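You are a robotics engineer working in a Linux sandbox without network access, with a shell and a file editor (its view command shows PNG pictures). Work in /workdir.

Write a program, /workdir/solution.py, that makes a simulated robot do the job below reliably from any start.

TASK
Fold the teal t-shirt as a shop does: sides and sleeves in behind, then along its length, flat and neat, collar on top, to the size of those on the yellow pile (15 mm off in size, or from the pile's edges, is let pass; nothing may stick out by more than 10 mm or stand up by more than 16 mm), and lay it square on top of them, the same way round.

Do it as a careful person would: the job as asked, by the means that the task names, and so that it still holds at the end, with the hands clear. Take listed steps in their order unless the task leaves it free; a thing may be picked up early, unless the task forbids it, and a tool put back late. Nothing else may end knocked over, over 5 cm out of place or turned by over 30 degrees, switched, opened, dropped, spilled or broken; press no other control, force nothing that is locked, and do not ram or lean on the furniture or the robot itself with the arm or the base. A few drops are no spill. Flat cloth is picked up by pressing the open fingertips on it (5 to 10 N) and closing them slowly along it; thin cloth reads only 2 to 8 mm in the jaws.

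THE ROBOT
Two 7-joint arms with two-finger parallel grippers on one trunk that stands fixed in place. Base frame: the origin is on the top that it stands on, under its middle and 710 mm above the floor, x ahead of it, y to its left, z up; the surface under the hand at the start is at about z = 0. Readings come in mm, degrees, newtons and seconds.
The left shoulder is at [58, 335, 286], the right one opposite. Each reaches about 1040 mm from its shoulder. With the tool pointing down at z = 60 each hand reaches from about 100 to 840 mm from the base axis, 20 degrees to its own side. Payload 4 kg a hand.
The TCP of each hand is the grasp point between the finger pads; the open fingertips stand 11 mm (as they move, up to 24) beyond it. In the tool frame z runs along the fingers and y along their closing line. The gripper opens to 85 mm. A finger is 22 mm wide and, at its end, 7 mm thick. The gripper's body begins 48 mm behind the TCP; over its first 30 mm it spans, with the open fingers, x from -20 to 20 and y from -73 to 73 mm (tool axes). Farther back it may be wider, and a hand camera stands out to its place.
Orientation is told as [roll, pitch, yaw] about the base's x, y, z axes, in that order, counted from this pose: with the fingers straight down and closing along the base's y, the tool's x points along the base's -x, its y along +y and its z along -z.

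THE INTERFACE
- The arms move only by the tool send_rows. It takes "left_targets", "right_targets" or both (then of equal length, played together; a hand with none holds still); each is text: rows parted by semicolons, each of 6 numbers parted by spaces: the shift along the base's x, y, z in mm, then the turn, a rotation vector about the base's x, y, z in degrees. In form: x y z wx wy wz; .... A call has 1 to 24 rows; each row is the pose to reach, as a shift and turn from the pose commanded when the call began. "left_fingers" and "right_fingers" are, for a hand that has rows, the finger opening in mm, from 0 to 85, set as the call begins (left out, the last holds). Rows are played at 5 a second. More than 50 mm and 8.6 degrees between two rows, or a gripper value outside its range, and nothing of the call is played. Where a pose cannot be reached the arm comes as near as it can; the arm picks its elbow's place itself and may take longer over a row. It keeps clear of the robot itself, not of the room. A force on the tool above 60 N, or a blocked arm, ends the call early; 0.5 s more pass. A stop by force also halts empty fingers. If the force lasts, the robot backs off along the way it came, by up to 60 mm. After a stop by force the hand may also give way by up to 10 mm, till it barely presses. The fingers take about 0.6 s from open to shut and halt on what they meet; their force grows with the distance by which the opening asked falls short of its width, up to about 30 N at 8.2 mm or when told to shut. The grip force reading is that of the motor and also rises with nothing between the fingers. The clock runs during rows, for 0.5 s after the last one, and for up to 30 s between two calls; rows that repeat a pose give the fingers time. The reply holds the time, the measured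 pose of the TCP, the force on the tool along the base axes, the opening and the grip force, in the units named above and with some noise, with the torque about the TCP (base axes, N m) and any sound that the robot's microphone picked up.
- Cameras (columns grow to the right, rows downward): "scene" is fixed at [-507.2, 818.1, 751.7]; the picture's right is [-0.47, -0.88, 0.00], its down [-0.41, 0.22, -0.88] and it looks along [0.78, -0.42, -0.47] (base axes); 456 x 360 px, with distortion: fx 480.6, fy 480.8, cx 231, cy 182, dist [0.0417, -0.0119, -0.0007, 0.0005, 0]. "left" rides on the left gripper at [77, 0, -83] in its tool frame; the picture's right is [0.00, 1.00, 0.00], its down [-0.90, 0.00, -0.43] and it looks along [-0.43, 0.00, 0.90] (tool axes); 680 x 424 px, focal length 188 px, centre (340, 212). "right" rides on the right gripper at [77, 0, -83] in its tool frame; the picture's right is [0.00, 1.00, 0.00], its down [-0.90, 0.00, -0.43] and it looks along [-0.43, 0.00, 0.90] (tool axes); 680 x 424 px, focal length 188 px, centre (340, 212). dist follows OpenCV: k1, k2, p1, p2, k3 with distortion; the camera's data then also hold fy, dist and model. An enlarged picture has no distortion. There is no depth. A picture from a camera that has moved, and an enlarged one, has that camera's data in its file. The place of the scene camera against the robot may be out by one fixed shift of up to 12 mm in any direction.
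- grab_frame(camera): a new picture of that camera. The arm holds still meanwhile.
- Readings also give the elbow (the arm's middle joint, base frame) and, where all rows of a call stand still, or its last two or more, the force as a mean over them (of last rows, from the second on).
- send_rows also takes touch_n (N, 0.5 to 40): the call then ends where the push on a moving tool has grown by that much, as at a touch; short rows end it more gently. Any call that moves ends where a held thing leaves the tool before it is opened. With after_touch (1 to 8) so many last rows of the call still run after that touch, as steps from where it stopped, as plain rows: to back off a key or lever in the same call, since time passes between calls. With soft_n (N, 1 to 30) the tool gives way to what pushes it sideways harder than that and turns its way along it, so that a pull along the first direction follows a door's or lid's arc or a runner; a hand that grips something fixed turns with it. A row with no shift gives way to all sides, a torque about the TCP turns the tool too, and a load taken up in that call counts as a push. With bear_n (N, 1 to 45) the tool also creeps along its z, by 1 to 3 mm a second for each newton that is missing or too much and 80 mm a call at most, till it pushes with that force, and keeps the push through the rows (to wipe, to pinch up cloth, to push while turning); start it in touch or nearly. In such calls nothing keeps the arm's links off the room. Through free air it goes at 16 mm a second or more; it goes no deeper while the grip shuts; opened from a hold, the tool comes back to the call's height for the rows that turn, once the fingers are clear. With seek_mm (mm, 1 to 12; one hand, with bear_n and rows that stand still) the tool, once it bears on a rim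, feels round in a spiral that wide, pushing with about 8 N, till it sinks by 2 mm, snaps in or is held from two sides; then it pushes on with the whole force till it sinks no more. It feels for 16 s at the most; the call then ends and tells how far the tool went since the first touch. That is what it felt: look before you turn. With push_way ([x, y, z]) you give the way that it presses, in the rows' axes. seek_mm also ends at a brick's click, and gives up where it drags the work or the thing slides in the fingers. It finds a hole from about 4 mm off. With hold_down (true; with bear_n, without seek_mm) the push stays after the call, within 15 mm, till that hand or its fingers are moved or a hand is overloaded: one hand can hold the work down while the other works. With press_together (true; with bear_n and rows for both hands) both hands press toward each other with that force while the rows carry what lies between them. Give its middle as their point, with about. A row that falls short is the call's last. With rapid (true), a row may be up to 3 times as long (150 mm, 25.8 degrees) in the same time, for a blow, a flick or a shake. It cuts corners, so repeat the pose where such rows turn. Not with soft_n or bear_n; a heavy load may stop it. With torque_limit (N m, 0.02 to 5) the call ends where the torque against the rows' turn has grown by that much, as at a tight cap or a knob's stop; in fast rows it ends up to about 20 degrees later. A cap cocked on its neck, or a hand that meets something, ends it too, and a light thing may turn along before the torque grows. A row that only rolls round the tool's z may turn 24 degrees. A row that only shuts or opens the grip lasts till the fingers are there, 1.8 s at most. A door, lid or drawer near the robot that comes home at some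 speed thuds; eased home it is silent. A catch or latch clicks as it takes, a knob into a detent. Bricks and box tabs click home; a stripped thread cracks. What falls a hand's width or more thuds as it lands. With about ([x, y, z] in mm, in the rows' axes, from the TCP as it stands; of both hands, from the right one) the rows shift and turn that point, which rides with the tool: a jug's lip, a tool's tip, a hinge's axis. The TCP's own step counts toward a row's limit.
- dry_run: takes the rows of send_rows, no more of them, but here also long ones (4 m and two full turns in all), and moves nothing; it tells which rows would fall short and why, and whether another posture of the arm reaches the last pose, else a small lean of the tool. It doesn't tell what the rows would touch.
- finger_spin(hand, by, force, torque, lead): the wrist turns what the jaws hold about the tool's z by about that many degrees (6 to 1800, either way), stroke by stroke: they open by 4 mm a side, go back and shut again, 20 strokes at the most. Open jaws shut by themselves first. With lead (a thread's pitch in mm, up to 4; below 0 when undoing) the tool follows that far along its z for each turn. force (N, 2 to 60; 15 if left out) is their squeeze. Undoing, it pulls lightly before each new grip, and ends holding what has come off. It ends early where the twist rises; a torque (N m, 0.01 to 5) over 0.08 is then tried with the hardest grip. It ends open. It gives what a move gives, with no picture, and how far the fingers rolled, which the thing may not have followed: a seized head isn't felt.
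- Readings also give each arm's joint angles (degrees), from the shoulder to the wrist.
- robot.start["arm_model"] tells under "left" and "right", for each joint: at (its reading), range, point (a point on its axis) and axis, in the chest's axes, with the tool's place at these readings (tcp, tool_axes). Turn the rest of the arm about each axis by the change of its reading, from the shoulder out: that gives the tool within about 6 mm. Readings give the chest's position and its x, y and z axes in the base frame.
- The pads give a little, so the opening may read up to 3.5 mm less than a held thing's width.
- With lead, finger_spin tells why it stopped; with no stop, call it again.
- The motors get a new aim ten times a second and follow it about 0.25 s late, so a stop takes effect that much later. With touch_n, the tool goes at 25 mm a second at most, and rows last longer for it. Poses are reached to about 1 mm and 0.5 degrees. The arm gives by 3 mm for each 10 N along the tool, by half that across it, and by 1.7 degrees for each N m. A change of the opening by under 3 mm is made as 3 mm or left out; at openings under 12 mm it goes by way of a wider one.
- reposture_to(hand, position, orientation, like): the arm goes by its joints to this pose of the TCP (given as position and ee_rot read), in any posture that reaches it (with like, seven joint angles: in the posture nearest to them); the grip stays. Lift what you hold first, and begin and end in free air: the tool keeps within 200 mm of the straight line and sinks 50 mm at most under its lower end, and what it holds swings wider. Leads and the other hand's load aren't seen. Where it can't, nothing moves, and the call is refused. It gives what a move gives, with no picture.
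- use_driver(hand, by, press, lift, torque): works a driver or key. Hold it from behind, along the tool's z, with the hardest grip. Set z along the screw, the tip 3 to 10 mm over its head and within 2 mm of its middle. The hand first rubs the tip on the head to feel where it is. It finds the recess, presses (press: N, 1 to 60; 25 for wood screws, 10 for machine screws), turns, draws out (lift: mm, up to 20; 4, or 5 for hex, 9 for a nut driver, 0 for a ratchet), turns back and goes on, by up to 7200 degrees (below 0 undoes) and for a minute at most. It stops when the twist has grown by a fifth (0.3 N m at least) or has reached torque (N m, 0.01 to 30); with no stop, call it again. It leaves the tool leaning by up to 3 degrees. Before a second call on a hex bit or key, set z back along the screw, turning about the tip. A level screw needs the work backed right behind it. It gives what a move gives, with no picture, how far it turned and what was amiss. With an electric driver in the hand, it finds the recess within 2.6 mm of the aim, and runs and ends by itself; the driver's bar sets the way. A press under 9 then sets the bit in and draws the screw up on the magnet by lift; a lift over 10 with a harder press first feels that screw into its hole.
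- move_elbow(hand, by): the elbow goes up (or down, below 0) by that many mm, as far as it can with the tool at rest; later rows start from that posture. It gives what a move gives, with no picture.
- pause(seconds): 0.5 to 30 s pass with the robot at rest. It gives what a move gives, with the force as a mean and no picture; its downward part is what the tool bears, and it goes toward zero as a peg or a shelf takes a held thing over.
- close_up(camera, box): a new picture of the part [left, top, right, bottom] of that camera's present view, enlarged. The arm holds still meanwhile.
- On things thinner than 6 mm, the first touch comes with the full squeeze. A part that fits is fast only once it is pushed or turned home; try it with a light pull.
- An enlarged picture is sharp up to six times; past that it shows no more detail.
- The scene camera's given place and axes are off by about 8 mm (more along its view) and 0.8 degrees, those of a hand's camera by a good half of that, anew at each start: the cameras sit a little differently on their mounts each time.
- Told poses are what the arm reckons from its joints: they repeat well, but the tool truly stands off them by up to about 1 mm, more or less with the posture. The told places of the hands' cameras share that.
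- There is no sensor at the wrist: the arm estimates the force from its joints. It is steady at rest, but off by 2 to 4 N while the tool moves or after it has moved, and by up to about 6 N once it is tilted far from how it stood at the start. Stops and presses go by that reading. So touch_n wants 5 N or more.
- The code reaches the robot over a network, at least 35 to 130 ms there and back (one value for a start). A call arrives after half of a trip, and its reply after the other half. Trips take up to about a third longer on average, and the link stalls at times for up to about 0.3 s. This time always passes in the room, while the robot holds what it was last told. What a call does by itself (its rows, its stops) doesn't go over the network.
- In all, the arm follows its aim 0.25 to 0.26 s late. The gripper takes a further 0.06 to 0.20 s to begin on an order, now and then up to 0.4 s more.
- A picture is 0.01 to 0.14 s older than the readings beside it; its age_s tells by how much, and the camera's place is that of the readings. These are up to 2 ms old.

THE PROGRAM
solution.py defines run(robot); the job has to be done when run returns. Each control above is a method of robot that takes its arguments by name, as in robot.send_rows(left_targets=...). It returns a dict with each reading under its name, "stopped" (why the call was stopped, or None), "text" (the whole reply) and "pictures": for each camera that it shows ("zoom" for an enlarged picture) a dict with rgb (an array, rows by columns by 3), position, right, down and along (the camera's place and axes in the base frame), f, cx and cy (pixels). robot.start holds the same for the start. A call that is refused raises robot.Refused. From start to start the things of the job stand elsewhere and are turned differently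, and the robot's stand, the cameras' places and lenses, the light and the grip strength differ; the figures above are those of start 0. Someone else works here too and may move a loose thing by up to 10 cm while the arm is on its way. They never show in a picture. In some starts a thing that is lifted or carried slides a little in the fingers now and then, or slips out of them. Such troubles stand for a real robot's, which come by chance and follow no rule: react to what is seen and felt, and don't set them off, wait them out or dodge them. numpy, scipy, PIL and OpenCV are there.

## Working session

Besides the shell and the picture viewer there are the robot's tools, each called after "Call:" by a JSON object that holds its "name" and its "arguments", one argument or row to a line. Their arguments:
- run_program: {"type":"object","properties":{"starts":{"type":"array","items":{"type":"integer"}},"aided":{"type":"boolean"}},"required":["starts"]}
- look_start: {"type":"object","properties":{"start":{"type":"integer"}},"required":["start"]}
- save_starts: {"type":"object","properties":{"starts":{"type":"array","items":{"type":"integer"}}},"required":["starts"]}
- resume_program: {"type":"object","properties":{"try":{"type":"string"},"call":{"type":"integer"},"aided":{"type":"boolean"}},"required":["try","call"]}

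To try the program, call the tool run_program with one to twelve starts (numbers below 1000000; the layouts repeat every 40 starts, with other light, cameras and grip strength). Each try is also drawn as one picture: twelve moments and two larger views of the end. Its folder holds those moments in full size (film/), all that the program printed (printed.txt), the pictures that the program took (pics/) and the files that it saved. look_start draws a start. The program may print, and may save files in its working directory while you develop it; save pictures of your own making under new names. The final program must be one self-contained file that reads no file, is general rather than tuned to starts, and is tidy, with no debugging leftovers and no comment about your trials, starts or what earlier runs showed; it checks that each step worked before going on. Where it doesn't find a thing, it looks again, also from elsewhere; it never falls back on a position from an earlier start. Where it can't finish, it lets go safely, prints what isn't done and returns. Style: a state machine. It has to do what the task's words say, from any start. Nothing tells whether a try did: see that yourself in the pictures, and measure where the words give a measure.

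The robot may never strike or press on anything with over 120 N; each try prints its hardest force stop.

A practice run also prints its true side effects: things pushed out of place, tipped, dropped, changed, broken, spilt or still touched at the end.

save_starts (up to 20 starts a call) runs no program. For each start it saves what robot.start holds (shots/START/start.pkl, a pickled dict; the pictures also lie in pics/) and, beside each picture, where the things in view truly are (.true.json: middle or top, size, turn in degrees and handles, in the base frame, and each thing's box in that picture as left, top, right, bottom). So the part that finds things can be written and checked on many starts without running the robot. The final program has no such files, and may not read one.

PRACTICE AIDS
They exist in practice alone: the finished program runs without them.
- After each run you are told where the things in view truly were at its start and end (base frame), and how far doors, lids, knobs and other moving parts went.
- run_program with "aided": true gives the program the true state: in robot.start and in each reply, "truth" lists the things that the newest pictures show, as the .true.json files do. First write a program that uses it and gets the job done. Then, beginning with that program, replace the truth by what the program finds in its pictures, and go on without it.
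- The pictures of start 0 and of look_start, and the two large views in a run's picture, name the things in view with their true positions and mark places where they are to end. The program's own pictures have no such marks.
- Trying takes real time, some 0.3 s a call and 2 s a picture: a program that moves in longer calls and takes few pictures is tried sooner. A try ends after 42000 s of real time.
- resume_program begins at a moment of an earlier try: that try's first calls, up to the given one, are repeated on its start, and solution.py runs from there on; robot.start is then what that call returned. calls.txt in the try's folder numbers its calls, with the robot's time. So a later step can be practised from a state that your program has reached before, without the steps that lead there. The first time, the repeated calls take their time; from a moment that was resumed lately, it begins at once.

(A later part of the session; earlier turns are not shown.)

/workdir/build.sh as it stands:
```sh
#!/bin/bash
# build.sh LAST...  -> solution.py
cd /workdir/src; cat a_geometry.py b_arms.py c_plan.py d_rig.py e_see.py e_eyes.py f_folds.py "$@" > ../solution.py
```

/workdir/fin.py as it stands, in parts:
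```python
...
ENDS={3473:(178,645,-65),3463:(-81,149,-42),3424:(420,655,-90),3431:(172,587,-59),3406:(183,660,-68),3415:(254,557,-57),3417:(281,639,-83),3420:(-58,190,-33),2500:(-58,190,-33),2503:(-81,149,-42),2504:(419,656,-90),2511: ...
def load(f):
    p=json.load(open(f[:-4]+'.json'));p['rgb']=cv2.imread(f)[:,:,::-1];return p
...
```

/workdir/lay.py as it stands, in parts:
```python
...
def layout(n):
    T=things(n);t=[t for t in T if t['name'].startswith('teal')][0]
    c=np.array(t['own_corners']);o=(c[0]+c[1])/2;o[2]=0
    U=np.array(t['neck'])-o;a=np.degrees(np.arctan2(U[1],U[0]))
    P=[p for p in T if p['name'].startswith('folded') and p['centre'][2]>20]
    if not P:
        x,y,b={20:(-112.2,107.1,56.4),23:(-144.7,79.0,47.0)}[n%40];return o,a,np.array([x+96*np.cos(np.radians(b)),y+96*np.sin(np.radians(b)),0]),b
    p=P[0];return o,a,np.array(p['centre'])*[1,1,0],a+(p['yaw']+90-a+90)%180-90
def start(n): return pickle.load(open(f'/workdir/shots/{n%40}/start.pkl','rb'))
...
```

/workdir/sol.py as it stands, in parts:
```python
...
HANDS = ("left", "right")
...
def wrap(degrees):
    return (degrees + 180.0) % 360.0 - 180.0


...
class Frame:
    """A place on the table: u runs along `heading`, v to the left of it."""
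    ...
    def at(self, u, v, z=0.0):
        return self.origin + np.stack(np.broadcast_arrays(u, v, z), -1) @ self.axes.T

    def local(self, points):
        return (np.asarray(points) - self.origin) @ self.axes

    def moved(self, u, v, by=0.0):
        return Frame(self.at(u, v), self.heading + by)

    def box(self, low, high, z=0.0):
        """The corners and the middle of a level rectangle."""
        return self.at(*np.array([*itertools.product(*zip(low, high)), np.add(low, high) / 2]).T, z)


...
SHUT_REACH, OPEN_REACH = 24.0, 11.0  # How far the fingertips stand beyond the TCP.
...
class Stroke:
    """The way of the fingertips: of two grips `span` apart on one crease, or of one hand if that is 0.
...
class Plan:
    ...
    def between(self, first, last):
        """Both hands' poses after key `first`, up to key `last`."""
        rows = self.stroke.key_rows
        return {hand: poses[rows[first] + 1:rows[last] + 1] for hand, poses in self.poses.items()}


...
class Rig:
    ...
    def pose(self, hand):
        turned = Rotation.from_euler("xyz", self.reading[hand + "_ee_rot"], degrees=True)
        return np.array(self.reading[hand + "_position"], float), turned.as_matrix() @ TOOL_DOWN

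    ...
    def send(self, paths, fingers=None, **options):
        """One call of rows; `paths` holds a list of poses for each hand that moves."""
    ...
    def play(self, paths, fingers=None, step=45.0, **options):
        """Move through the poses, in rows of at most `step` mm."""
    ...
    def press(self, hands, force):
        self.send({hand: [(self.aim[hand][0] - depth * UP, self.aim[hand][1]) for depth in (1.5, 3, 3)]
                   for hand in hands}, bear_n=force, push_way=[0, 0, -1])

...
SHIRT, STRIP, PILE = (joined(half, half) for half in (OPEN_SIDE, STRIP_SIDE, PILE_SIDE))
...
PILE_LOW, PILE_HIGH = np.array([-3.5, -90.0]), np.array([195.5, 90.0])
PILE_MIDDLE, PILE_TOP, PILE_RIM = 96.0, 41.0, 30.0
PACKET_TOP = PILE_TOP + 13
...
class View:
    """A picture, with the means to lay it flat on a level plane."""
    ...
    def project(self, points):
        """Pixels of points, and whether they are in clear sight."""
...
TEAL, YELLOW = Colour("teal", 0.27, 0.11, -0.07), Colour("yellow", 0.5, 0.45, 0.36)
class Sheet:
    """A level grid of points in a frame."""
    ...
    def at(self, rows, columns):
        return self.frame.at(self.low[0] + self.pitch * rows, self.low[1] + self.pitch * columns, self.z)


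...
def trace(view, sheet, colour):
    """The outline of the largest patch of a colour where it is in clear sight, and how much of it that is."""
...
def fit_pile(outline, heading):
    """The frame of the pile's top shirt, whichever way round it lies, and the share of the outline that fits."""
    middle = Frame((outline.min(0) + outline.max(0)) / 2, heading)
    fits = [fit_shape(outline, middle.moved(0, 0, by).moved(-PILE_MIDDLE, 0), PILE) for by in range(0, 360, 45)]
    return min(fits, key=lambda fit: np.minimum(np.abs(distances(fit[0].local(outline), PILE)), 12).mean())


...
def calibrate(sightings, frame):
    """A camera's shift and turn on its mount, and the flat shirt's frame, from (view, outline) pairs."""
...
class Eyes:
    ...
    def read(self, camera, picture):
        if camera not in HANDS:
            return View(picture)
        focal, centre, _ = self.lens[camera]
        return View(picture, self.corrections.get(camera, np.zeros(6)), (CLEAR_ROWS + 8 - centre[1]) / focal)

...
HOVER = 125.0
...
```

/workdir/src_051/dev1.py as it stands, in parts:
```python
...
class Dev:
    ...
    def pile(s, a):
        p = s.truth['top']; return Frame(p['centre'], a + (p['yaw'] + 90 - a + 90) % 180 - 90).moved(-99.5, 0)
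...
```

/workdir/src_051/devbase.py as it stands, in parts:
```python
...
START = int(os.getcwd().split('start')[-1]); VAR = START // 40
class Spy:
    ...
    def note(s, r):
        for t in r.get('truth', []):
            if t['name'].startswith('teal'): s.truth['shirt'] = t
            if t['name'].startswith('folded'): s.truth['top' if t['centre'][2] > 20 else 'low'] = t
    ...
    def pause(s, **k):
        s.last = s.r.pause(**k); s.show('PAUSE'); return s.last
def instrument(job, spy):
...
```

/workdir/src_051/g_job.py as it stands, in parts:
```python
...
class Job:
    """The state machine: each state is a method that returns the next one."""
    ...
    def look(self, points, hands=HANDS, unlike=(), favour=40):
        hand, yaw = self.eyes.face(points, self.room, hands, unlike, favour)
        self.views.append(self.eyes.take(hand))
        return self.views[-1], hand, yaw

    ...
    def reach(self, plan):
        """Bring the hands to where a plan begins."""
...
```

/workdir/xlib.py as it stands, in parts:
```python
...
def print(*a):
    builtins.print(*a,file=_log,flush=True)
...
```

```bash
cd /workdir; cat src/dev5.py src/devbase.py; cat src/e_eyes.py; cat pe.py; cat lay.py; python fin.py '052*' '051*' | head -30
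```

```text
import glob, re, ast
def take_job():
    for f in sorted(glob.glob('/workdir/tmp/queue/*.py')):
        try: os.rename(f, 'exp.py'); return f
        except OSError:
            try:
                os.rename(f, f + '.taken'); open('exp.py', 'w').write(open(f + '.taken').read()); return f
            except OSError: pass
def resume_job(robot, run_dir):
    first = pickle.load(open('/workdir/shots/%d/start.pkl' % (START % 40), 'rb'))
    class R: pass
    r0 = R(); r0.start = first; r0.Refused = robot.Refused
    spy = Spy(r0); job = Job(spy); spy.r = robot; spy.note(robot.start)
    spy.last = job.rig.reading = robot.pause(seconds=0.5); job.rig.aim = {h: job.rig.pose(h) for h in HANDS}
    recs = [pickle.load(open(f, 'rb')) for f in sorted(glob.glob('/workdir/runs/%s/v*.pkl' % run_dir))]
    for r in recs:
        if np.any(r['corr']): job.eyes.corrections[r['hand']] = r['corr']
    job.pile, job.shirt = Frame(*recs[-1]['pile']), Frame(*recs[-1]['shirt'])
    job.known['shirt'] = job.shirt.at(*SHIRT.T), 130
    job.known['pile'] = job.pile.box(PILE_LOW, PILE_HIGH), 150
    line = [l for l in open('/workdir/runs/%s/log.txt' % run_dir) if l.startswith('plan fold_onto') and 'left' in l and 'right' in l][-1]
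    job.style, job.numbers = ast.literal_eval(line[line.index('{'):line.index('}') + 1]), np.array(ast.literal_eval(line[line.rindex('['):]), float)
    instrument(job, spy)
    return job, spy
def scene(job, tag, point, size=170):
    spy = job.rig.robot; spy.tag = tag
    px = job.views[[k for k in spy.start['pictures']].index('scene')].project(point + size * np.array(list(itertools.product((-.8, .8), (-.8, .8), (-.6, .6)))))[0] if not hasattr(job, 'sv') else None
    v = View(spy.r.grab_frame(camera='scene')['pictures']['scene']) if not hasattr(job, 'sview') else job.sview
    job.sview = v; px = v.project(point + size * np.array(list(itertools.product((-.8, .8), (-.8, .8), (-.6, .6)))))[0]
    r = spy.close_up('scene', [int(x) for x in (*np.maximum(px.min(0), 0), *np.minimum(px.max(0), v.rgb.shape[1::-1]))])
    t = [t for t in r.get('truth', []) if t['name'].startswith('teal')]
    if t: log('SCENE', tag, 'top', t[0]['top_z'], job.pile.local(np.array(t[0]['own_corners'])).round().tolist())
def relay(job, way, lift=0.0, opening=30, after=None, stages=None, numbers={}, shots=(), step=30):
    job.rig.holding = set(HANDS); job.folds = 2
    for k, v in numbers.items(): job.numbers[k] = v
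    stroke = length_stroke(job.shirt, job.pile, way)
    if stages: stroke.stage[stroke.key_rows[4]:] = np.interp(np.arange(stroke.key_rows[4], len(stroke.stage)), stroke.key_rows[4:4 + len(stages)], stages)
    plan = job.plan = Plan(job.planner, stroke, job.style, job.numbers, job.room)
    log('WAY', way, lift, opening, stages, numbers, 'trouble', plan.trouble)
    for h, k in (('left', 5), ('right', 11)):
        up = lift * max(0, -job.numbers[k] - 10) * np.clip(plan.stroke.stage - 2, 0, 1)
        plan.poses[h] = [(p + z * UP, a) for (p, a), z in zip(plan.poses[h], up)]
    job.rig.play({h: p[-1:] for h, p in plan.between(3, 4).items()}, step=30); k = 4
    for s in shots:
        if 4 + s > k: job.rig.play(plan.between(k, 4 + s), step=step)
        k = 4 + s; scene(job, 'lay', job.pile.at(150, 0, 110))
    if k < len(plan.stroke.key_rows) - 2: job.rig.play(plan.between(k, -2), step=step)
    if after: after(job, plan)
    else: job.let_go(opening)
    scene(job, 'lay', job.pile.at(110, 0, 60), 130)
    job.rig.robot.tag = 'check_packet'; job.laid = True; job.check_packet()
    stereo(job)
def run(robot):
    log('JOB', take_job()); exec(open('exp.py').read(), dict(globals(), robot=robot))
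def hang(job, tries):
    job.rig.holding = set(HANDS); job.folds = 2; base = job.numbers.copy()
    for dp, ds, dr in tries:
        n = base.copy(); n[2] -= dp; n[8] += dp; n[4] = n[10] = dr
        stroke = length_stroke(job.shirt, job.pile, LAYING_WAYS[0][0]); stroke.span += ds
        plan = Plan(job.planner, stroke, job.style, n, job.room); log('WAY', dp, ds, dr)
        job.rig.play({h: p[-1:] for h, p in plan.between(3, 4).items()}, step=10); job.rig.robot.pause(seconds=0.5)
        scene(job, 'lay', job.pile.at(250, 0, 150), 150)

import os, time, pickle, builtins, traceback
_log = open('log.txt', 'w')
def log(*a): builtins.print(*a, file=_log, flush=True)
START = int(os.getcwd().split('start')[-1]); VAR = START // 40
class Spy:
    def __init__(s, robot):
        s.r = robot; s.start = robot.start; s.Refused = robot.Refused; s.n = 0; s.tag = 'start'; s.t0 = time.time(); s.truth = {}; s.last = robot.start; s.note(robot.start)
    def note(s, r):
        for t in r.get('truth', []):
            if t['name'].startswith('teal'): s.truth['shirt'] = t
            if t['name'].startswith('folded'): s.truth['top' if t['centre'][2] > 20 else 'low'] = t
    def keep(s, r, cam, z=''):
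        s.note(r); p = list(r['pictures'].values())[0]
        pickle.dump(dict(pic=p, truth=r.get('truth'), hand=cam, corr=s.job.eyes.corrections.get(cam, np.zeros(6)), pile=s.job.pile and (s.job.pile.origin, s.job.pile.heading), shirt=s.job.shirt and (s.job.shirt.origin, s.job.shirt.heading)), open('v%02d_%s%s.pkl' % (s.n, s.tag, z), 'wb')); s.n += 1
        t = s.truth.get('shirt')
        if t and not z and any(x['name'].startswith('teal') for x in r.get('truth', [])): log('   T', {k: t[k] for k in ('centre', 'corners', 'top_z', 'own_corners', 'neck')})
        return r
    def grab_frame(s, camera): return s.keep(s.r.grab_frame(camera=camera), camera)
    def close_up(s, camera, box): return s.keep(s.r.close_up(camera=camera, box=box), camera, 'z')
    def show(s, what):
        l = s.last; log(what, 't=%.1f' % l['time'], 'real %.0f' % (time.time() - s.t0), l['stopped'] or '')
        for h in HANDS: log('    ', h, l[h + '_position'], l[h + '_ee_rot'], 'F', l[h + '_ft_force'], 'op', l[h + '_opening'], 'J', l[h + '_joint angles'])
    def send_rows(s, **k):
        s.last = s.r.send_rows(**k); s.show('shut' if k.get('left_fingers', k.get('right_fingers')) == 0 else 'rows'); return s.last
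    def reposture_to(s, **k):
        try: s.last = s.r.reposture_to(**k)
        except s.Refused as e: log('REFUSED', e, k['hand'], np.round(k['position']), np.round(k['orientation']), np.round(k['like'])); raise
        s.show('post'); return s.last
    def pause(s, **k):
        s.last = s.r.pause(**k); s.show('PAUSE'); return s.last
def instrument(job, spy):
    spy.job = job
    def wrap_state(name):
        f = getattr(job, name)
        def g(*a, **k):
            spy.tag = name; log('STATE', name)
            try: out = f(*a, **k)
            except Setback as e: log('SETBACK', name, e); raise
            log('  shirt', job.shirt and (job.shirt.origin[:2].round(1).tolist(), round(job.shirt.heading, 1)), 'pile', job.pile and (job.pile.origin[:2].round(1).tolist(), round(job.pile.heading, 1)))
            return out
        g.__name__ = name
        setattr(job, name, g)
    for name in dir(Job):
        if name.split('_')[0] in ('find', 'measure', 'fold', 'check', 'spread', 'lay', 'slide', 'pat', 'return', 'smooth', 'recover') and name not in ('fold_side',): wrap_state(name)
    plan = job.planner.plan
    def p(*a, **k):
        r = plan(*a, **k); log('plan', spy.tag, 'trouble %.1f cost %.1f' % (r.trouble, r.cost), r.style, r.numbers.round().astype(int).tolist()); return r
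    job.planner.plan = p
    def watch(name, show, owner=None):
        f = getattr(owner, name) if owner else globals()[name]
        def g(*a, **k):
            r = f(*a, **k); m = show(a, r)
            if m is not None: log('  ' + name, m)
            return r
        setattr(owner, name, g) if owner else globals().__setitem__(name, g)
    watch('best_match', lambda a, r: 'share %.2f overlap %.2f' % r[1:]); watch('fit_pile', lambda a, r: '%.2f' % r[1])
    watch('edge_line', lambda a, r: (a[1], (r @ [[1, 1], [22, 345]]).round(1).tolist()))
    watch('new_place', lambda a, r: (a[2].name, r and round(shift_between(r, a[0], a[1]), 1)), job)
    watch('route', lambda a, r: 'n %d trouble %.1f' % (len(r[0]), r[1]) if r[1] > 1 else None, job.rig)
    def tr(a, r):
        if spy.tag == 'check_packet' and len(r[0]):
            p = job.pile.local(r[0])[:, :2]; return 'seen %.2f packet %s' % (r[1], np.r_[PILE_LOW - p.min(0), p.max(0) - PILE_HIGH].round().astype(int).tolist())
        if not spy.tag.startswith('fold'): return 'seen %.2f' % r[1]
    watch('trace', tr)
    look = job.look
    def l(points, *a, **k):
        r = look(points, *a, **k)
        if spy.tag in ('check_shirt', 'check_packet'):
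            px = r[0].project(points)[0]; spy.close_up(r[1], [int(x) for x in (*np.maximum(px.min(0) - 10, 0), *np.minimum(px.max(0) + 10, [680, 424]))])
        return r
    job.look = l
def stereo(job, tag='end'):
    spy = job.rig.robot; spy.tag = tag; pts = job.pile.box(PILE_LOW - 25, PILE_HIGH + 25, PILE_TOP + 15)
    try:
        view, hand, _ = job.look(pts); home = job.rig.aim[hand]
        for k, d in enumerate(((0, 0), (-45, -25), (25, -60), (-10, 35))):
            if k: job.rig.play({hand: [(home[0] + [*d, 0], home[1])]}); view = job.eyes.take(hand)
            px = view.project(pts)[0]; spy.close_up(hand, [int(x) for x in (*np.maximum(px.min(0), 0), *np.minimum(px.max(0), [680, 424]))])
    except Setback as e: log('stereo', e)


# ---------------------------------------------------------------- pointing the hand cameras

class Eyes:
    """Takes pictures with the hand cameras from places where nothing is in the way."""

    def __init__(self, rig):
        self.rig, self.random = rig, np.random.default_rng(1)
        self.mount, self.lens, self.corrections = {}, {}, {}
        for hand in HANDS:
            picture, (position, axes) = rig.robot.start["pictures"][hand], rig.pose(hand)
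            self.mount[hand] = ((np.array(picture["position"]) - position) @ axes,
                                axes.T @ np.array([picture[name] for name in ("right", "down", "along")]).T)
            self.lens[hand] = picture["f"], np.array([picture["cx"], picture["cy"]]), picture["rgb"].shape[1]

    def viewpoint(self, hand, points, room, unlike=()):
        """Joints that bring all `points` into the hand's picture, and what that view costs."""
        chain, (offset, camera), (focal, centre, width) = self.rig.chains[hand], self.mount[hand], self.lens[hand]
        middle = points.mean(0)
        mean, spread = np.array([0, 0, 380, 0, 0, 0, 0.0]), np.array([110, 110, 90, 150, 18, 18, 12.0])
        numbers = self.random.normal(mean, spread, (900, 7))
        for shrink in (0.35, 0.15, 0.06, 0.0):
            axes = tool_axes(*numbers[:, 3:6].T)
            eye = middle + numbers[:, :3]
            joints = chain.posture(eye - axes @ offset, axes, numbers[:, 6])
            limbs, tcp = chain.limbs(joints)
            rays = (points - eye[:, None]) @ axes @ camera
            pixels = centre + focal * rays[..., :2] / np.maximum(rays[..., 2:], 1)
            outside = short_of(pixels, 12).sum(-1) + short_of([width - 12, CLEAR_ROWS], pixels).sum(-1)
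            sight = np.stack(np.broadcast_arrays(eye[:, None], points), -2)
            hidden = short_of(segment_gaps(sight, limbs[:, :3]) - LIMB_RADII[:3], 5).max(-1).mean(-1)
            crowded = short_of(self.rig.chains[other_hand(hand)].clearance(limbs), 150)
            alike = sum(1 + np.cos(np.radians(numbers[:, 3] - yaw)) for yaw in unlike)
            cost = (2 * arm_trouble(chain, joints, limbs, room) + np.linalg.norm(tcp + axes @ offset - eye, axis=1)
                    + short_of(tcp[:, 2], 170) + 0.6 * outside.mean(-1) + 0.1 * outside.max(-1) + hidden
                    + 0.3 * crowded + 4 * alike + 0.02 * numbers[:, 2] + 0.04 * np.hypot(*numbers[:, :2].T)
                    + 0.005 * np.abs(joints - self.rig.joints(hand)).sum(1))
            best = np.argsort(cost)[:6]
            chosen = numbers[best]
            numbers = np.vstack([chosen, self.random.normal(np.repeat(chosen, 50, 0), shrink * spread)])
        return dict(hand=hand, joints=joints[best[0]], cost=cost[best[0]], yaw=chosen[0, 3],
                    limbs=limbs[best[0]], sight=sight[best[0]])

    def face(self, points, room, hands, unlike, favour):
        """Move the better placed camera over `points`; a calibrated one may cost `favour` more."""
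        options = []
        for tries in ((0,), (0, 4), (4, 4)):
            views = [self.viewpoint(hand, points, room, unlike) for hand in hands]
            for view in views:
                view["cost"] += favour * (view["hand"] not in self.corrections)
            for view in sorted(views, key=lambda view: view["cost"]):
                goals = self.rig.aside(view["hand"], view["limbs"][None], room, view["sight"])
                moves, trouble = self.rig.route({view["hand"]: view["joints"], **goals}, room, tries)
                options.append((view["cost"] + 6 * trouble, view, moves, trouble))
                if trouble < SLIGHT_TROUBLE:
                    break
            _, view, moves, trouble = min(options, key=lambda option: option[0])
            if options[-1][-1] < SLIGHT_TROUBLE and view["hand"] in self.corrections or trouble < 1:
                break
        self.rig.travel(moves, trouble)
        return view["hand"], view["yaw"]

    def read(self, camera, picture):
        if camera not in HANDS:
            return View(picture)
        focal, centre, _ = self.lens[camera]
        return View(picture, self.corrections.get(camera, np.zeros(6)), (CLEAR_ROWS + 8 - centre[1]) / focal)

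    def take(self, camera):
        return self.read(camera, self.rig.robot.grab_frame(camera=camera)["pictures"][camera])
# the program's own pile estimate, redone offline, against the truth
import sys,glob,os,numpy as np,sol as S,lay
from fin import load,ENDS
sl=(S.CLEAR_ROWS+8-212)/188
R=[]
for g in sys.argv[1:]:
  for d in sorted(glob.glob('runs/'+g)):
    n=int(d.split('start')[-1]);o,a,pc,b=lay.layout(n);shirt=S.Frame(o,a)
    if pc is None: pc=np.array([*ENDS[n][:2],0]);b=ENDS[n][2]+90
    true=S.Frame(pc,b)
    fs=sorted(f for f in glob.glob(d+'/pics/*.png') if not os.path.basename(f).startswith('000'))
    num=[int(os.path.basename(f)[:3]) for f in fs]
    pair={k for i in range(len(fs)-1) if num[i+1]==num[i]+1 and 'left' in fs[i] and 'right' in fs[i+1] for k in (i,i+1)}
    single=[f for i,f in enumerate(fs) if i not in pair];first=min(pair)
    corr={}
    for hand in S.HANDS:
        sight=[]
        for f in fs[:first]:
            if hand not in f: continue
            v=S.View(load(f),clear_slope=sl);out,seen=S.trace(v,S.Sheet(shirt,(-130,-370),(530,370),3,1.5),S.TEAL)
            if len(out)>200 and seen>0.8: sight.append((v,out))
        if len(sight)>=2: corr[hand],fr=S.calibrate(sight[:2],shirt)
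    res=[]
    for f in single:
        hand='left' if 'left' in f else 'right'
        if hand not in corr: continue
        v=S.View(load(f),corr[hand],sl);out,seen=S.trace(v,S.Sheet(true,(-260,-260),(260,260),S.PILE_RIM,1.5),S.YELLOW)
        if len(out)<100 or seen<.9: continue
        p,share=S.fit_pile(out,true.heading);e=true.local(p.at(S.PILE_MIDDLE,0));eye=true.local(v.eye)
        if share>.7 and np.linalg.norm(e)<20: res.append('%s du%+.1f dv%+.1f da%+.1f eye(%d,%d,%d)'%(os.path.basename(f)[:5],e[0],e[1],S.wrap(p.heading-b),*eye))
    print(n,' | '.join(res))
import json,pickle,numpy as np
def things(n): return sum([json.load(open(f'/workdir/shots/{n%40}/pics/000_{c}.true.json'))['things'] for c in ('left','right','scene')],[])
def layout(n):
    T=things(n);t=[t for t in T if t['name'].startswith('teal')][0]
    c=np.array(t['own_corners']);o=(c[0]+c[1])/2;o[2]=0
    U=np.array(t['neck'])-o;a=np.degrees(np.arctan2(U[1],U[0]))
    P=[p for p in T if p['name'].startswith('folded') and p['centre'][2]>20]
    if not P:
        x,y,b={20:(-112.2,107.1,56.4),23:(-144.7,79.0,47.0)}[n%40];return o,a,np.array([x+96*np.cos(np.radians(b)),y+96*np.sin(np.radians(b)),0]),b
    p=P[0];return o,a,np.array(p['centre'])*[1,1,0],a+(p['yaw']+90-a+90)%180-90
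def start(n): return pickle.load(open(f'/workdir/shots/{n%40}/start.pkl','rb'))
if __name__=='__main__':
    for n in range(40):
        o,a,p,b=layout(n);U=np.array([np.cos(np.radians(a)),np.sin(np.radians(a)),0]);V=np.cross([0,0,1],U)
        j=[t for t in things(n) if t['name'].startswith('yellow sham')]
        r=lambda q:'(%4.0f %4.0f)'%((q-o)@U,(q-o)@V)
        print(n,'hem',o[:2].round(),'%.0f'%a,'| pile',None if p is None else (p[:2].round().tolist(),round(b),r(p)),'| box',r(np.array(j[0]['centre'])) if j else None)
3456 views 2 crease +2 collar +2 right +9 left -2 | dlen +4 dwid +7 widths [154. 163. 175. 185. 185.] | ile, within 8 mm of its outline.
3462 views 2 crease +4 collar +1 right +7 left -6 | dlen +4 dwid +1 widths [160. 166. 174. 181. 173.] | ile, within 4 mm of its outline.
3463 views 2 crease -3 collar +1 right +0 left -1 | dlen -3 dwid -1 widths [157. 164. 173. 179. 178.] | ile, within 2 mm of its outline.
3468 views 2 crease +6 collar -4 right -1 left +1 | dlen +2 dwid +0 widths [162. 168. 175. 180. 175.] | ile, within 4 mm of its outline.
3470 views 2 crease +3 collar -1 right +0 left -5 | dlen +1 dwid -5 widths [158. 166. 172. 175. 164.] | ile, within 5 mm of its outline.
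3472 views 1 crease +2 collar +4 right -1 left +12 | dlen +6 dwid +11 widths [157. 164. 177. 188. 188.] | le, within 14 mm of its outline.
3473 views 0 crease -0 collar -8 right -17 left -1 | dlen -9 dwid -18 widths [149. 150. 155. 154. 141.] | le, within 10 mm of its outline.
3474 views 2 crease +1 collar +3 right +6 left -4 | dlen +3 dwid +2 widths [148. 162. 172. 181. 182.] | ile, within 4 mm of its outline.
3475 views 2 crease +4 collar +8 right +18 left -10 | dlen +11 dwid +8 widths [157. 164. 175. 181. 179.] | le, within 13 mm of its outline.
3477 views 2 crease +2 collar +4 right -8 left +1 | dlen +5 dwid -7 widths [148. 156. 165. 170. 170.] | ile, within 8 mm of its outline.
3478 views 2 crease -1 collar +4 right +1 left -3 | dlen +2 dwid -2 widths [156. 158. 167. 178. 176.] | ile, within 4 mm of its outline.
3479 views 2 crease +6 collar -1 right -7 left -6 | dlen +4 dwid -13 widths [159. 160. 165. 166. 164.] | le, within 13 mm of its outline.
3400 views 2 crease -1 collar +2 right +4 left -1 | dlen +1 dwid +3 widths [154. 163. 174. 181. 181.] | ile, within 4 mm of its outline.
3404 views 2 crease +2 collar -1 right -9 left +4 | dlen +0 dwid -5 widths [160. 165. 170. 174. 172.] | le, within 12 mm of its outline.
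3406 views 2 crease -0 collar +1 right -6 left -1 | dlen +0 dwid -7 widths [151. 159. 167. 172. 173.] | ile, within 6 mm of its outline.
3413 views 2 crease +6 collar -4 right +3 left -5 | dlen +2 dwid -2 widths [152. 159. 169. 176. 173.] | ile, within 5 mm of its outline.
3415 views 2 crease +7 collar -4 right +3 left -5 | dlen +2 dwid -2 widths [153. 164. 173. 175. 169.] | ile, within 6 mm of its outline.
3417 views 2 crease +7 collar -5 right +2 left +9 | dlen +1 dwid +11 widths [154. 167. 182. 191. 166.] | le, within 12 mm of its outline.
3420 views 0 crease +2 collar -4 right +3 left -5 | dlen -3 dwid -2 widths [145. 155. 166. 178. 160.] | ile, within 4 mm of its outline.
3424 views 2 crease +2 collar +0 right +0 left +3 | dlen +2 dwid +3 widths [157. 168. 176. 183. 180.] | ile, within 4 mm of its outline.
3426 views 2 crease +2 collar +1 right -4 left -3 | dlen +2 dwid -7 widths [160. 162. 169. 173. 173.] | ile, within 7 mm of its outline.
3429 views 2 crease +0 collar +0 right +2 left -5 | dlen +1 dwid -3 widths [157. 164. 171. 176. 175.] | ile, within 3 mm of its outline.
3431 views 2 crease -1 collar -4 right -7 left -3 | dlen -5 dwid -10 widths [161. 159. 167. 168. 168.] | ile, within 9 mm of its outline.
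3436 views 2 crease +0 collar -0 right +15 left -5 | dlen +0 dwid +10 widths [159. 165. 179. 188. 183.] | le, within 12 mm of its outline.
n views crease collar right left | R,L at crease | R,L at shoulder | crease angle, rect angle
[[3456.     2.     1.5    2.5    9.    -2.   -75.    79.   -99.    88.    -3.8   -3. ]
 [3462.     2.     3.5    0.5    7.    -6.   -78.    82.   -97.    83.    -0.7   -0.6]
 [3463.     2.    -3.5    0.5    0.    -1.   -77.    80.   -90.    89.    -2.     0. ]
 [3468.     2.     5.5   -3.5   -1.     1.   -79.    83.   -89.    91.     0.5    1.2]
 [3470.     2.     2.5   -1.5    0.    -5.   -78.    80.   -89.    85.    -0.9   -1.8]
```

View /workdir/tmp/m.png

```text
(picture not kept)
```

```bash
cd /workdir; cat src/e_see.py; sed -n 1,140p src/a_geometry.py; ls runs/052_start3475 runs/052_start3475/pics; tail -12 runs/052_start3475/calls.txt | cut -c1-200; ls tmp/queue | tail -3; ls exps | tail
```

```text
# ---------------------------------------------------------------- reading pictures

def joined(right, left):
    """A whole outline, counter-clockwise in (u, v), from its two halves."""
    return np.vstack([np.array(right, float) * [1, -1], left[::-1]])


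# Half outlines, with u from the hem edge toward the collar.
NECK = [(388, 60), (397, 50), (389, 38), (383.5, 10)]
OPEN_SIDE = [(0, 148.5), (231, 150.5), (217, 187), (296, 236), (335, 179), (352, 146), *NECK]
FIRST_SIDE, STRIP_SIDE = [(0, 65), (385, 69), *NECK], [(0, 75), (380, 80), *NECK]
PILE_SIDE = [(0, 20), (4, 55), (10, 76), (21, 83), (156, 85), (168, 78), (180, 55), (189, 45), (183, 18)]
SHIRT, STRIP, PILE = (joined(half, half) for half in (OPEN_SIDE, STRIP_SIDE, PILE_SIDE))
HALF_FOLDED = {-1: joined(FIRST_SIDE, OPEN_SIDE), 1: joined(OPEN_SIDE, FIRST_SIDE)}
# The top shirt of the pile: its box in its own frame, its top, and the height of its visible rim.
PILE_LOW, PILE_HIGH = np.array([-3.5, -90.0]), np.array([195.5, 90.0])
PILE_MIDDLE, PILE_TOP, PILE_RIM = 96.0, 41.0, 30.0
PACKET_TOP = PILE_TOP + 13
CLEAR_ROWS = 222  # Below this row a hand camera sees its own fingers.


class View:
    """A picture, with the means to lay it flat on a level plane."""

    def __init__(self, picture, correction=np.zeros(6), clear_slope=np.inf):
        self.told = np.array(picture["position"], float), np.array([picture[n] for n in ("right", "down", "along")]).T
        self.eye, self.axes = self.corrected(correction)
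        self.focal = np.array([picture["f"], picture.get("fy", picture["f"])])
        self.centre = np.array([picture["cx"], picture["cy"]])
        self.radial = picture.get("dist", [0, 0])[:2]
        self.clear_slope = clear_slope
        self.rgb = cv2.GaussianBlur(np.asarray(picture["rgb"], np.float32), (0, 0), 0.7)

    def corrected(self, correction):
        """The camera's place and axes, given its shift and turn on the mount."""
        eye, axes = self.told
        return eye + axes @ correction[:3], axes @ Rotation.from_rotvec(correction[3:], degrees=True).as_matrix()

    def project(self, points):
        """Pixels of points, and whether they are in clear sight."""
        rays = (points - self.eye) @ self.axes
        slope = rays[..., :2] / np.maximum(rays[..., 2:], 1)
        square = np.minimum((slope ** 2).sum(-1, keepdims=True), 1)
        pixels = self.centre + self.focal * slope * (1 + self.radial[0] * square + self.radial[1] * square ** 2)
        steep = self.eye[2] - points[..., 2] > 0.3 * np.linalg.norm(rays, axis=-1)
        inside = ((pixels > 1) & (pixels < np.array(self.rgb.shape[1::-1]) - 2)).all(-1)
        return pixels, inside & steep & (rays[..., 2] > 1) & (slope[..., 1] < self.clear_slope)

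    def shades(self, points):
        """How teal and how yellow a grid of points looks, and which of them are in sight."""
        pixels, seen = self.project(points)
        red, green, blue = np.moveaxis(cv2.remap(self.rgb, pixels.astype(np.float32), None, cv2.INTER_LINEAR), -1, 0)
        light = (red + green + blue) / 3 + 8
        teal, yellow = ((green + blue) / 2 - red) / light, (green - blue) / light
        return {"teal": np.where(np.abs(yellow + 0.04) < 0.21, teal, np.minimum(teal, 0.1)),
                "yellow": np.where(np.abs(red - green - 0.3 * light) < 0.3 * light, yellow, np.minimum(yellow, 0.3)),
                "seen": seen}


class Colour:
    """The shade that marks a cloth: `sure` inside it, `edge` on its outline, `bare` beside it."""

    def __init__(self, name, sure, edge, bare):
        self.name, self.sure, self.edge, self.bare = name, sure, edge, bare


TEAL, YELLOW = Colour("teal", 0.27, 0.11, -0.07), Colour("yellow", 0.5, 0.45, 0.36)


class Sheet:
    """A level grid of points in a frame."""

    def __init__(self, frame, low, high, z, pitch):
        self.frame, self.low, self.z, self.pitch = frame, np.array(low, float), z, pitch
        self.u, self.v = np.meshgrid(*(np.arange(a, b, pitch) for a, b in zip(low, high)), indexing="ij")
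        self.points = frame.at(self.u, self.v, z)

    def at(self, rows, columns):
        return self.frame.at(self.low[0] + self.pitch * rows, self.low[1] + self.pitch * columns, self.z)


def evidence(views, sheet, colour):
    """+1 where any view shows the cloth, below 0 where they show something else, 0 where unknown."""
    cloth, bare = np.zeros((2, *sheet.u.shape), bool)
    for view in views:
        shade = view.shades(sheet.points)
        cloth |= shade["seen"] & (shade[colour.name] > colour.sure)
        bare |= shade["seen"] & (shade[colour.name] < colour.bare)
    cloth = ndimage.binary_fill_holes(ndimage.binary_opening(cloth, iterations=2))
    return np.where(cloth, 1.0, -0.4 * bare).astype(np.float32)


def best_match(votes, sheet, shape, headings=range(-180, 180, 5)):
    """The place of a shape that agrees best with the votes, the share of it seen there, and their overlap."""
    middle = (shape.min(0) + shape.max(0)) / 2
    half = int(np.linalg.norm(shape - middle, axis=1).max() / sheet.pitch) + 7
    size, padded, best = 2 * half + 1, np.pad(votes, half), (-np.inf,)
    for heading in headings:
        corners = np.round((shape - middle) @ turn(UP, heading)[:2, :2].T / sheet.pitch + half).astype(np.int32)
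        inside = cv2.fillPoly(np.zeros((size, size), np.uint8), [corners[:, ::-1].copy()], 1)
        stencil = (1.6 * inside - 0.6 * cv2.dilate(inside, np.ones((11, 11), np.uint8))).astype(np.float32)
        _, score, _, (column, row) = cv2.minMaxLoc(cv2.matchTemplate(padded, stencil, cv2.TM_CCORR))
        if score > best[0]:
            covered = padded[row:row + size, column:column + size][inside > 0]
            frame = Frame(sheet.at(row, column), sheet.frame.heading + heading).moved(*-middle)
            overlap = (covered > 0).sum() / max(1, (votes > 0).sum() + (covered < 0).sum())
            best = score, frame, (covered > 0).mean(), overlap
    return best[1:]


def trace(view, sheet, colour):
    """The outline of the largest patch of a colour where it is in clear sight, and how much of it that is."""
    shade = view.shades(sheet.points)
    cloth = ndimage.binary_opening(shade["seen"] & (shade[colour.name] > colour.edge), iterations=2)
    patches, count = ndimage.label(cloth)
    weights = ndimage.sum(shade[colour.name] > colour.sure, patches, range(count + 1))[1:]
    if not count or weights.max() * sheet.pitch ** 2 < 4000:
        return np.zeros((0, 3)), 0.0
    patch = (patches == 1 + np.argmax(weights)).astype(np.uint8)
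    columns, rows = max(cv2.findContours(patch, cv2.RETR_EXTERNAL, cv2.CHAIN_APPROX_NONE)[0], key=len)[::2, 0].T
    beside = ndimage.binary_dilation((shade["teal"] < TEAL.bare) & (patch == 0), iterations=6)
    clear = (beside & ndimage.binary_erosion(shade["seen"], iterations=3))[rows, columns]
    return sheet.at(rows[clear], columns[clear]), clear.mean()


def distances(points, shape):
    """Signed distances of (u, v) points from a shape's outline, outside being positive."""
    sides = np.roll(shape, -1, 0) - shape
    offsets = points[:, None, :2] - shape
    offsets = offsets - np.clip((offsets * sides).sum(-1) / (sides ** 2).sum(-1), 0, 1)[..., None] * sides
    nearest = np.linalg.norm(offsets, axis=-1).argmin(1)
    offset, side = offsets[np.arange(len(points)), nearest], sides[nearest]
    return np.linalg.norm(offset, axis=1) * np.sign(offset[:, 0] * side[:, 1] - offset[:, 1] * side[:, 0])


def fit_shape(outline, frame, shape):
    """The frame near `frame` in which a shape lies on an outline, and the share of the outline that fits."""
    if len(outline) < 30:
        return frame, 0.0
    pivot = frame.moved(shape[:, 0].mean(), 0)

    def place(numbers):
        return pivot.moved(*numbers).moved(-shape[:, 0].mean(), 0)

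    numbers = np.zeros(3)
    for loss, scale in (("soft_l1", 8), ("cauchy", 2)):
        numbers = optimize.least_squares(lambda x: distances(place(x).local(outline), shape), numbers,
                                         loss=loss, f_scale=scale, diff_step=1e-3, x_scale=[3, 3, 1]).x
    return place(numbers), np.mean(np.abs(distances(place(numbers).local(outline), shape)) < 7)


def fit_pile(outline, heading):
    """The frame of the pile's top shirt, whichever way round it lies, and the share of the outline that fits."""
    middle = Frame((outline.min(0) + outline.max(0)) / 2, heading)
    fits = [fit_shape(outline, middle.moved(0, 0, by).moved(-PILE_MIDDLE, 0), PILE) for by in range(0, 360, 45)]
    return min(fits, key=lambda fit: np.minimum(np.abs(distances(fit[0].local(outline), PILE)), 12).mean())


def shift_between(first, second, shape):
    """How far a shape's points lie apart in two frames, on average."""
    return np.linalg.norm(first.at(*shape.T) - second.at(*shape.T), axis=1).mean()


def surround(shape, margin):
    """The u and v of eight points that lie `margin` outside a shape."""
    ways = (turn(UP, np.arange(22.5, 360, 45)) @ X_AXIS)[:, :2]
    return (shape[np.argmax(shape @ ways.T, 0)] + margin * ways).T


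def calibrate(sightings, frame):
    """A camera's shift and turn on its mount, and the flat shirt's frame, from (view, outline) pairs."""
    rays = [(outline[::3] - view.eye) @ view.axes for view, outline in sightings]

    def misfit(numbers):
        errors = [numbers[3:] / [3, 3, 3, 0.3, 0.3, 0.3]]
        for (view, outline), own in zip(sightings, rays):
            eye, axes = view.corrected(numbers[3:])
            ways = own @ axes.T
            points = eye + ways * (outline[0, 2] - eye[2]) / ways[:, 2:]
            errors.append(0.4 * np.clip(distances(frame.moved(*numbers[:3]).local(points), SHIRT), -25, 25))
        return np.concatenate(errors)

    numbers = optimize.least_squares(misfit, np.full(9, 0.01), loss="soft_l1").x
    return numbers[3:], frame.moved(*numbers[:3])


def edge_line(points, side, low, high):
    """Offset and slope of one side's edge between u = `low` and `high`, for (u, v) points."""
    middle = (points[:, 1].min() + points[:, 1].max()) / 2
    edge = points[(points[:, 0] > low) & (points[:, 0] < high) & (side * (points[:, 1] - middle) > 0)]
    if len(edge) < 10:
        raise Setback("an edge of the shirt is out of sight")
    return optimize.least_squares(lambda x: x[0] + x[1] * edge[:, 0] - edge[:, 1], [np.median(edge[:, 1]), 0],
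                                  loss="cauchy", f_scale=2, x_scale=[100, 1]).x
"""Fold the teal t-shirt and lay it on the yellow pile.

The shirt lies face up, so each fold is made by pinching the crease with both hands, lifting it
and laying the loose part under. The two sides are folded on the table. The length fold is made
on the pile itself, and the packet is then patted flat and measured. A pile that both hands cannot
reach well is pushed nearer first, and pushed back afterwards. Lengths are in mm, angles in degrees.
"""
import itertools

import cv2
import numpy as np
from scipy import ndimage, optimize
from scipy.sparse import csgraph
from scipy.spatial import ConvexHull
from scipy.spatial.transform import Rotation

HANDS = ("left", "right")
X_AXIS, Y_AXIS, UP = np.eye(3)
TOOL_DOWN = np.diag([-1.0, 1.0, -1.0])


class Setback(Exception):
    """A step did not do what it should."""


# ---------------------------------------------------------------- geometry

def turn(axis, degrees):
    """Rotation matrices about one unit axis, for an angle or an array of angles."""
    skew = np.cross(np.eye(3), axis)
    angle = np.radians(np.asarray(degrees, float))[..., None, None]
    return np.eye(3) + np.sin(angle) * skew + (1 - np.cos(angle)) * (skew @ skew)


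def tool_axes(heading, roll=0.0, pitch=0.0, flip=0):
    """Tool axes for jaws that close across `heading`.

    The hand rolls about the heading, pitches about its closing line, and `flip`
    puts its camera on the other side.
    """
    return (turn(UP, heading) @ turn(X_AXIS, roll) @ turn(Y_AXIS, pitch)
            @ turn(UP, 180.0 * flip) @ TOOL_DOWN)


def wrap(degrees):
    return (degrees + 180.0) % 360.0 - 180.0


def bearing(vector):
    return float(np.degrees(np.arctan2(vector[1], vector[0])))


def other_hand(hand):
    return HANDS[hand == "left"]


def short_of(value, least):
    return np.maximum(least - value, 0.0)


class Frame:
    """A place on the table: u runs along `heading`, v to the left of it."""

    def __init__(self, origin, heading):
        self.origin = np.array([origin[0], origin[1], 0.0])
        self.heading = wrap(float(heading))
        self.axes = turn(UP, heading)

    def at(self, u, v, z=0.0):
        return self.origin + np.stack(np.broadcast_arrays(u, v, z), -1) @ self.axes.T

    def local(self, points):
        return (np.asarray(points) - self.origin) @ self.axes

    def moved(self, u, v, by=0.0):
        return Frame(self.at(u, v), self.heading + by)

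    def box(self, low, high, z=0.0):
        """The corners and the middle of a level rectangle."""
        return self.at(*np.array([*itertools.product(*zip(low, high)), np.add(low, high) / 2]).T, z)


def segment_gaps(first, second):
    """Distances between all segments of two sets, shaped (..., n, 2, 3) and (..., m, 2, 3)."""
    a, b = first[..., :, None, 0, :], second[..., None, :, 0, :]
    d, e = first[..., :, None, 1, :] - a, second[..., None, :, 1, :] - b
    r = a - b
    dd, ee, de, dr, er = (np.einsum("...i,...i", p, q)
                          for p, q in ((d, d), (e, e), (d, e), (d, r), (e, r)))
    s = np.clip((de * er - dr * ee) / (dd * ee - de * de + 1e-6), 0, 1)
    t = np.clip((de * s + er) / ee, 0, 1)
    s = np.clip((de * t - dr) / dd, 0, 1)
    return np.linalg.norm(r + s[..., None] * d - t[..., None] * e, axis=-1)
runs/052_start3475:
calls.txt
film
film.png
pics
printed.txt
solution.py

runs/052_start3475/pics:
000_left.json
000_left.png
000_right.json
000_right.png
000_scene.json
000_scene.png
002_right.json
002_right.png
005_right.json
005_right.png
009_right.json
009_right.png
015_left.json
015_left.png
016_right.json
016_right.png
031_right.json
031_right.png
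036_left.json
036_left.png
037_right.json
037_right.png
053_right.json
053_right.png
057_right.json
057_right.png
062_left.json
062_left.png
063_right.json
063_right.png
072_left.json
072_left.png
073_right.json
073_right.png
113_right.json
113_right.png
81 216.4 s send_rows
82 217.3 s send_rows
83 218.5 s send_rows
84 220.6 s send_rows
85 222.0 s send_rows
86 222.8 s send_rows
87 224.0 s send_rows
88 225.4 s send_rows
89 226.4 s send_rows
90 229.5 s reposture_to
91 237.0 s reposture_to
92 237.1 s grab_frame
a.py
b.py
c.py
```

Call:
{"name": "save_starts", "arguments": {
  "starts": [3475,3472,3436,3456,3417]
}}

```text
shots/3475: start.pkl, pics/000_scene.true.json, pics/000_right.true.json, pics/000_left.true.json
shots/3472: start.pkl, pics/000_scene.true.json, pics/000_right.true.json, pics/000_left.true.json
shots/3436: start.pkl, pics/000_scene.true.json, pics/000_right.true.json, pics/000_left.true.json
shots/3456: start.pkl, pics/000_scene.true.json, pics/000_right.true.json, pics/000_left.true.json
shots/3417: start.pkl, pics/000_scene.true.json, pics/000_right.true.json, pics/000_left.true.json
```

```bash
cd /workdir; rm -f tmp/queue/*; cat > src/dev12.py <<'EOF'
import glob, json
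def take_job():
    for f in sorted(glob.glob('/workdir/tmp/queue/%d_*.py' % START)):
        try:
            os.rename(f, f + '.taken'); open('exp.py', 'w').write(open(f + '.taken').read()); return f
        except OSError: pass
def resume_clean(robot):
    first = pickle.load(open('/workdir/shots/%d/start.pkl' % START, 'rb'))
    class R: pass
    r0 = R(); r0.start = first; r0.Refused = robot.Refused
    spy = Spy(r0); job = Job(spy); spy.r = robot; spy.note(robot.start)
    spy.last = job.rig.reading = robot.pause(seconds=0.5); job.rig.aim = {h: job.rig.pose(h) for h in HANDS}
    st = pickle.load(open('/workdir/tmp/state_%d.pkl' % START, 'rb'))
    job.eyes.corrections.update(st['corr']); job.pile, job.shirt = Frame(*st['pile']), Frame(*st['shirt'])
    job.known['shirt'] = job.shirt.at(*SHIRT.T), 130
    job.known['pile'] = job.pile.box(PILE_LOW, PILE_HIGH), 150
    job.laid = True; job.folds = 2
    instrument(job, spy)
    return job, spy
def peek(job, tag):
    spy = job.rig.robot; spy.tag = 'peek_' + tag
    view, _, _ = job.look(job.pile.box(PILE_LOW - 28, PILE_HIGH + 28, PACKET_TOP))
    outline, seen = trace(view, Sheet(job.pile, (-150, -250), (350, 250), PACKET_TOP, 1), TEAL)
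    p = job.pile.local(outline)[:, :2]
    side = lambda u: (lambda q: (round(q.min()), round(q.max())) if len(q) else None)(p[np.abs(p[:, 0] - u) < 4, 1])
    t = spy.truth
    print(tag, 'seen %.2f' % seen, 'crease,right,collar,left', np.r_[PILE_LOW - p.min(0), p.max(0) - PILE_HIGH].round().astype(int).tolist(), [side(u) for u in (26, 96, 160)],
          'top', t.get('shirt', {}).get('top_z'), 'pile', [(t[k]['centre'], t[k]['yaw']) for k in ('top', 'low') if k in t])
    sh = Sheet(job.pile, (-44, -135), (236, 135), PACKET_TOP, 0.7); px, _ = view.project(sh.points)
    im = cv2.remap(np.ascontiguousarray(np.clip(view.rgb, 0, 255).astype(np.uint8)[:, :, ::-1]), px.astype('f4'), None, cv2.INTER_CUBIC)[::-1, ::-1].copy()
    cv2.rectangle(im, (int(45 / .7), int(40.5 / .7)), (int(225 / .7), int(239.5 / .7)), (0, 0, 255), 1)
    cv2.putText(im, '%d %s' % (START, tag), (5, 15), 0, .5, (0, 0, 255), 1); cv2.imwrite('peek_%02d.png' % spy.n, im)
def drag(job, u, v, du, dv, force, opening=78, by=0.0, twist=0.0, rows=4, fingers_end=None):
    rig = job.rig; a = job.pile.moved(u, v, by); b = job.pile.moved(u + du, v + dv, by + twist)
    stroke = Stroke(0, [(a, PILE_TOP + HOVER, 0, 0), (a, PILE_TOP + 48, 0, 0), (a, PILE_TOP + 14, 0, 0), (b, PILE_TOP + 14, 0, 0), (b, PILE_TOP + 48, 0, 0), (b, PILE_TOP + HOVER, 0, 0)], reach=OPEN_REACH, step=4.0 if 0 else 60.0)
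    plan = job.planner.plan(stroke, job.room); job.reach(plan); hand, = plan.poses
    rig.play(plan.between(0, 1), opening); rig.play(plan.between(1, 2)); rig.press(plan.poses, force)
    p0, a0 = rig.aim[hand]; p1, a1 = plan.between(2, 3)[hand][-1]; tw = Rotation.from_matrix(a1 @ a0.T).as_rotvec()
    path = [(np.r_[(p0 + s * (p1 - p0))[:2], p0[2]], Rotation.from_rotvec(s * tw).as_matrix() @ a0) for s in np.arange(1, rows + 1) / rows]
    z0 = rig.pose(hand)[0][2]
    rig.send({hand: path}, bear_n=force, push_way=[0, 0, -1])
    print('   drag', hand, (u, v, du, dv, force, opening, by, twist), 'z %.1f -> %.1f' % (z0, rig.pose(hand)[0][2]), 'F', job.pile.axes.T @ rig.reading[hand + '_ft_force'])
    rig.play(plan.between(3, 4)); rig.play(plan.between(4, 5), 85); job.plan = None
def run(robot):
    print('JOB', take_job()); exec(open('exp.py').read(), dict(globals(), robot=robot))
EOF
cat > mkst.py <<'EOF'
import sys,glob,os,pickle,numpy as np,sol as S,lay
from fin import load,ENDS
sl=(S.CLEAR_ROWS+8-212)/188
for d in sys.argv[1:]:
    d='runs/'+d;n=int(d.split('start')[-1]);o,a,pc,b=lay.layout(n);shirt=S.Frame(o,a);true=S.Frame(pc,b)
    fs=sorted(f for f in glob.glob(d+'/pics/*.png') if not os.path.basename(f).startswith('000'))
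    num=[int(os.path.basename(f)[:3]) for f in fs]
    pair={k for i in range(len(fs)-1) if num[i+1]==num[i]+1 and 'left' in fs[i] and 'right' in fs[i+1] for k in (i,i+1)}
    single=[f for i,f in enumerate(fs) if i not in pair];first=min(pair);corr={}
    for hand in S.HANDS:
        sight=[]
        for f in fs[:first]:
            if hand not in f: continue
            v=S.View(load(f),clear_slope=sl);out,seen=S.trace(v,S.Sheet(shirt,(-130,-370),(530,370),3,1.5),S.TEAL)
            if len(out)>200 and seen>0.8: sight.append((v,out))
        if len(sight)>=2: corr[hand],fr=S.calibrate(sight[:2],shirt)
    for f in single:
        hand='left' if 'left' in f else 'right'
        if hand not in corr: continue
        v=S.View(load(f),corr[hand],sl);out,seen=S.trace(v,S.Sheet(true,(-260,-260),(260,260),S.PILE_RIM,1.5),S.YELLOW)
        if len(out)<100 or seen<.9: continue
        p,share=S.fit_pile(out,true.heading);e=true.local(p.at(S.PILE_MIDDLE,0))
        if share>.7 and np.linalg.norm(e)<20: pile=p;print(n,f,e.round(1),round(S.wrap(p.heading-b),1),list(corr))
    pickle.dump(dict(corr=corr,pile=(pile.origin,pile.heading),shirt=(shirt.origin,shirt.heading)),open('tmp/state_%d.pkl'%n,'wb'))
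EOF
python mkst.py 052_start3475 052_start3472 051_start3436 052_start3456
./build.sh g_job.py devbase.py dev12.py
cat > tmp/queue/3475_a.py <<'EOF'
job, spy = resume_clean(robot)
peek(job, 'before')
drag(job, 150, -10, 0, 14, 4); peek(job, 'f4')
drag(job, 150, -10, 0, 14, 8); peek(job, 'f8')
EOF
```

```text
3475 runs/052_start3475/pics/002_right.png [-0.6 -5.3  0. ] -1.1 ['right']
3475 runs/052_start3475/pics/005_right.png [-1.2 -4.9  0. ] -1.1 ['right']
3475 runs/052_start3475/pics/009_right.png [-1.5 -3.7  0. ] -0.4 ['right']
3475 runs/052_start3475/pics/057_right.png [-1.2 -4.   0. ] -0.3 ['right']
3472 runs/052_start3472/pics/008_right.png [-1.1 -3.3  0. ] -0.6 ['right']
3472 runs/052_start3472/pics/055_right.png [-3.1 -1.1  0. ] -0.4 ['right']
3436 runs/051_start3436/pics/012_right.png [-2.5 -3.3  0. ] -0.3 ['right']
3436 runs/051_start3436/pics/061_right.png [-0.9 -2.9  0. ] -0.5 ['right']
3456 runs/052_start3456/pics/003_left.png [-2.3 -1.4  0. ] 0.2 ['left']
3456 runs/052_start3456/pics/006_left.png [-1.5 -2.8  0. ] 0.2 ['left']
3456 runs/052_start3456/pics/009_left.png [-1.5 -1.2  0. ] 0.2 ['left']
3456 runs/052_start3456/pics/058_left.png [ 0.4 -0.1  0. ] -0.2 ['left']
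```

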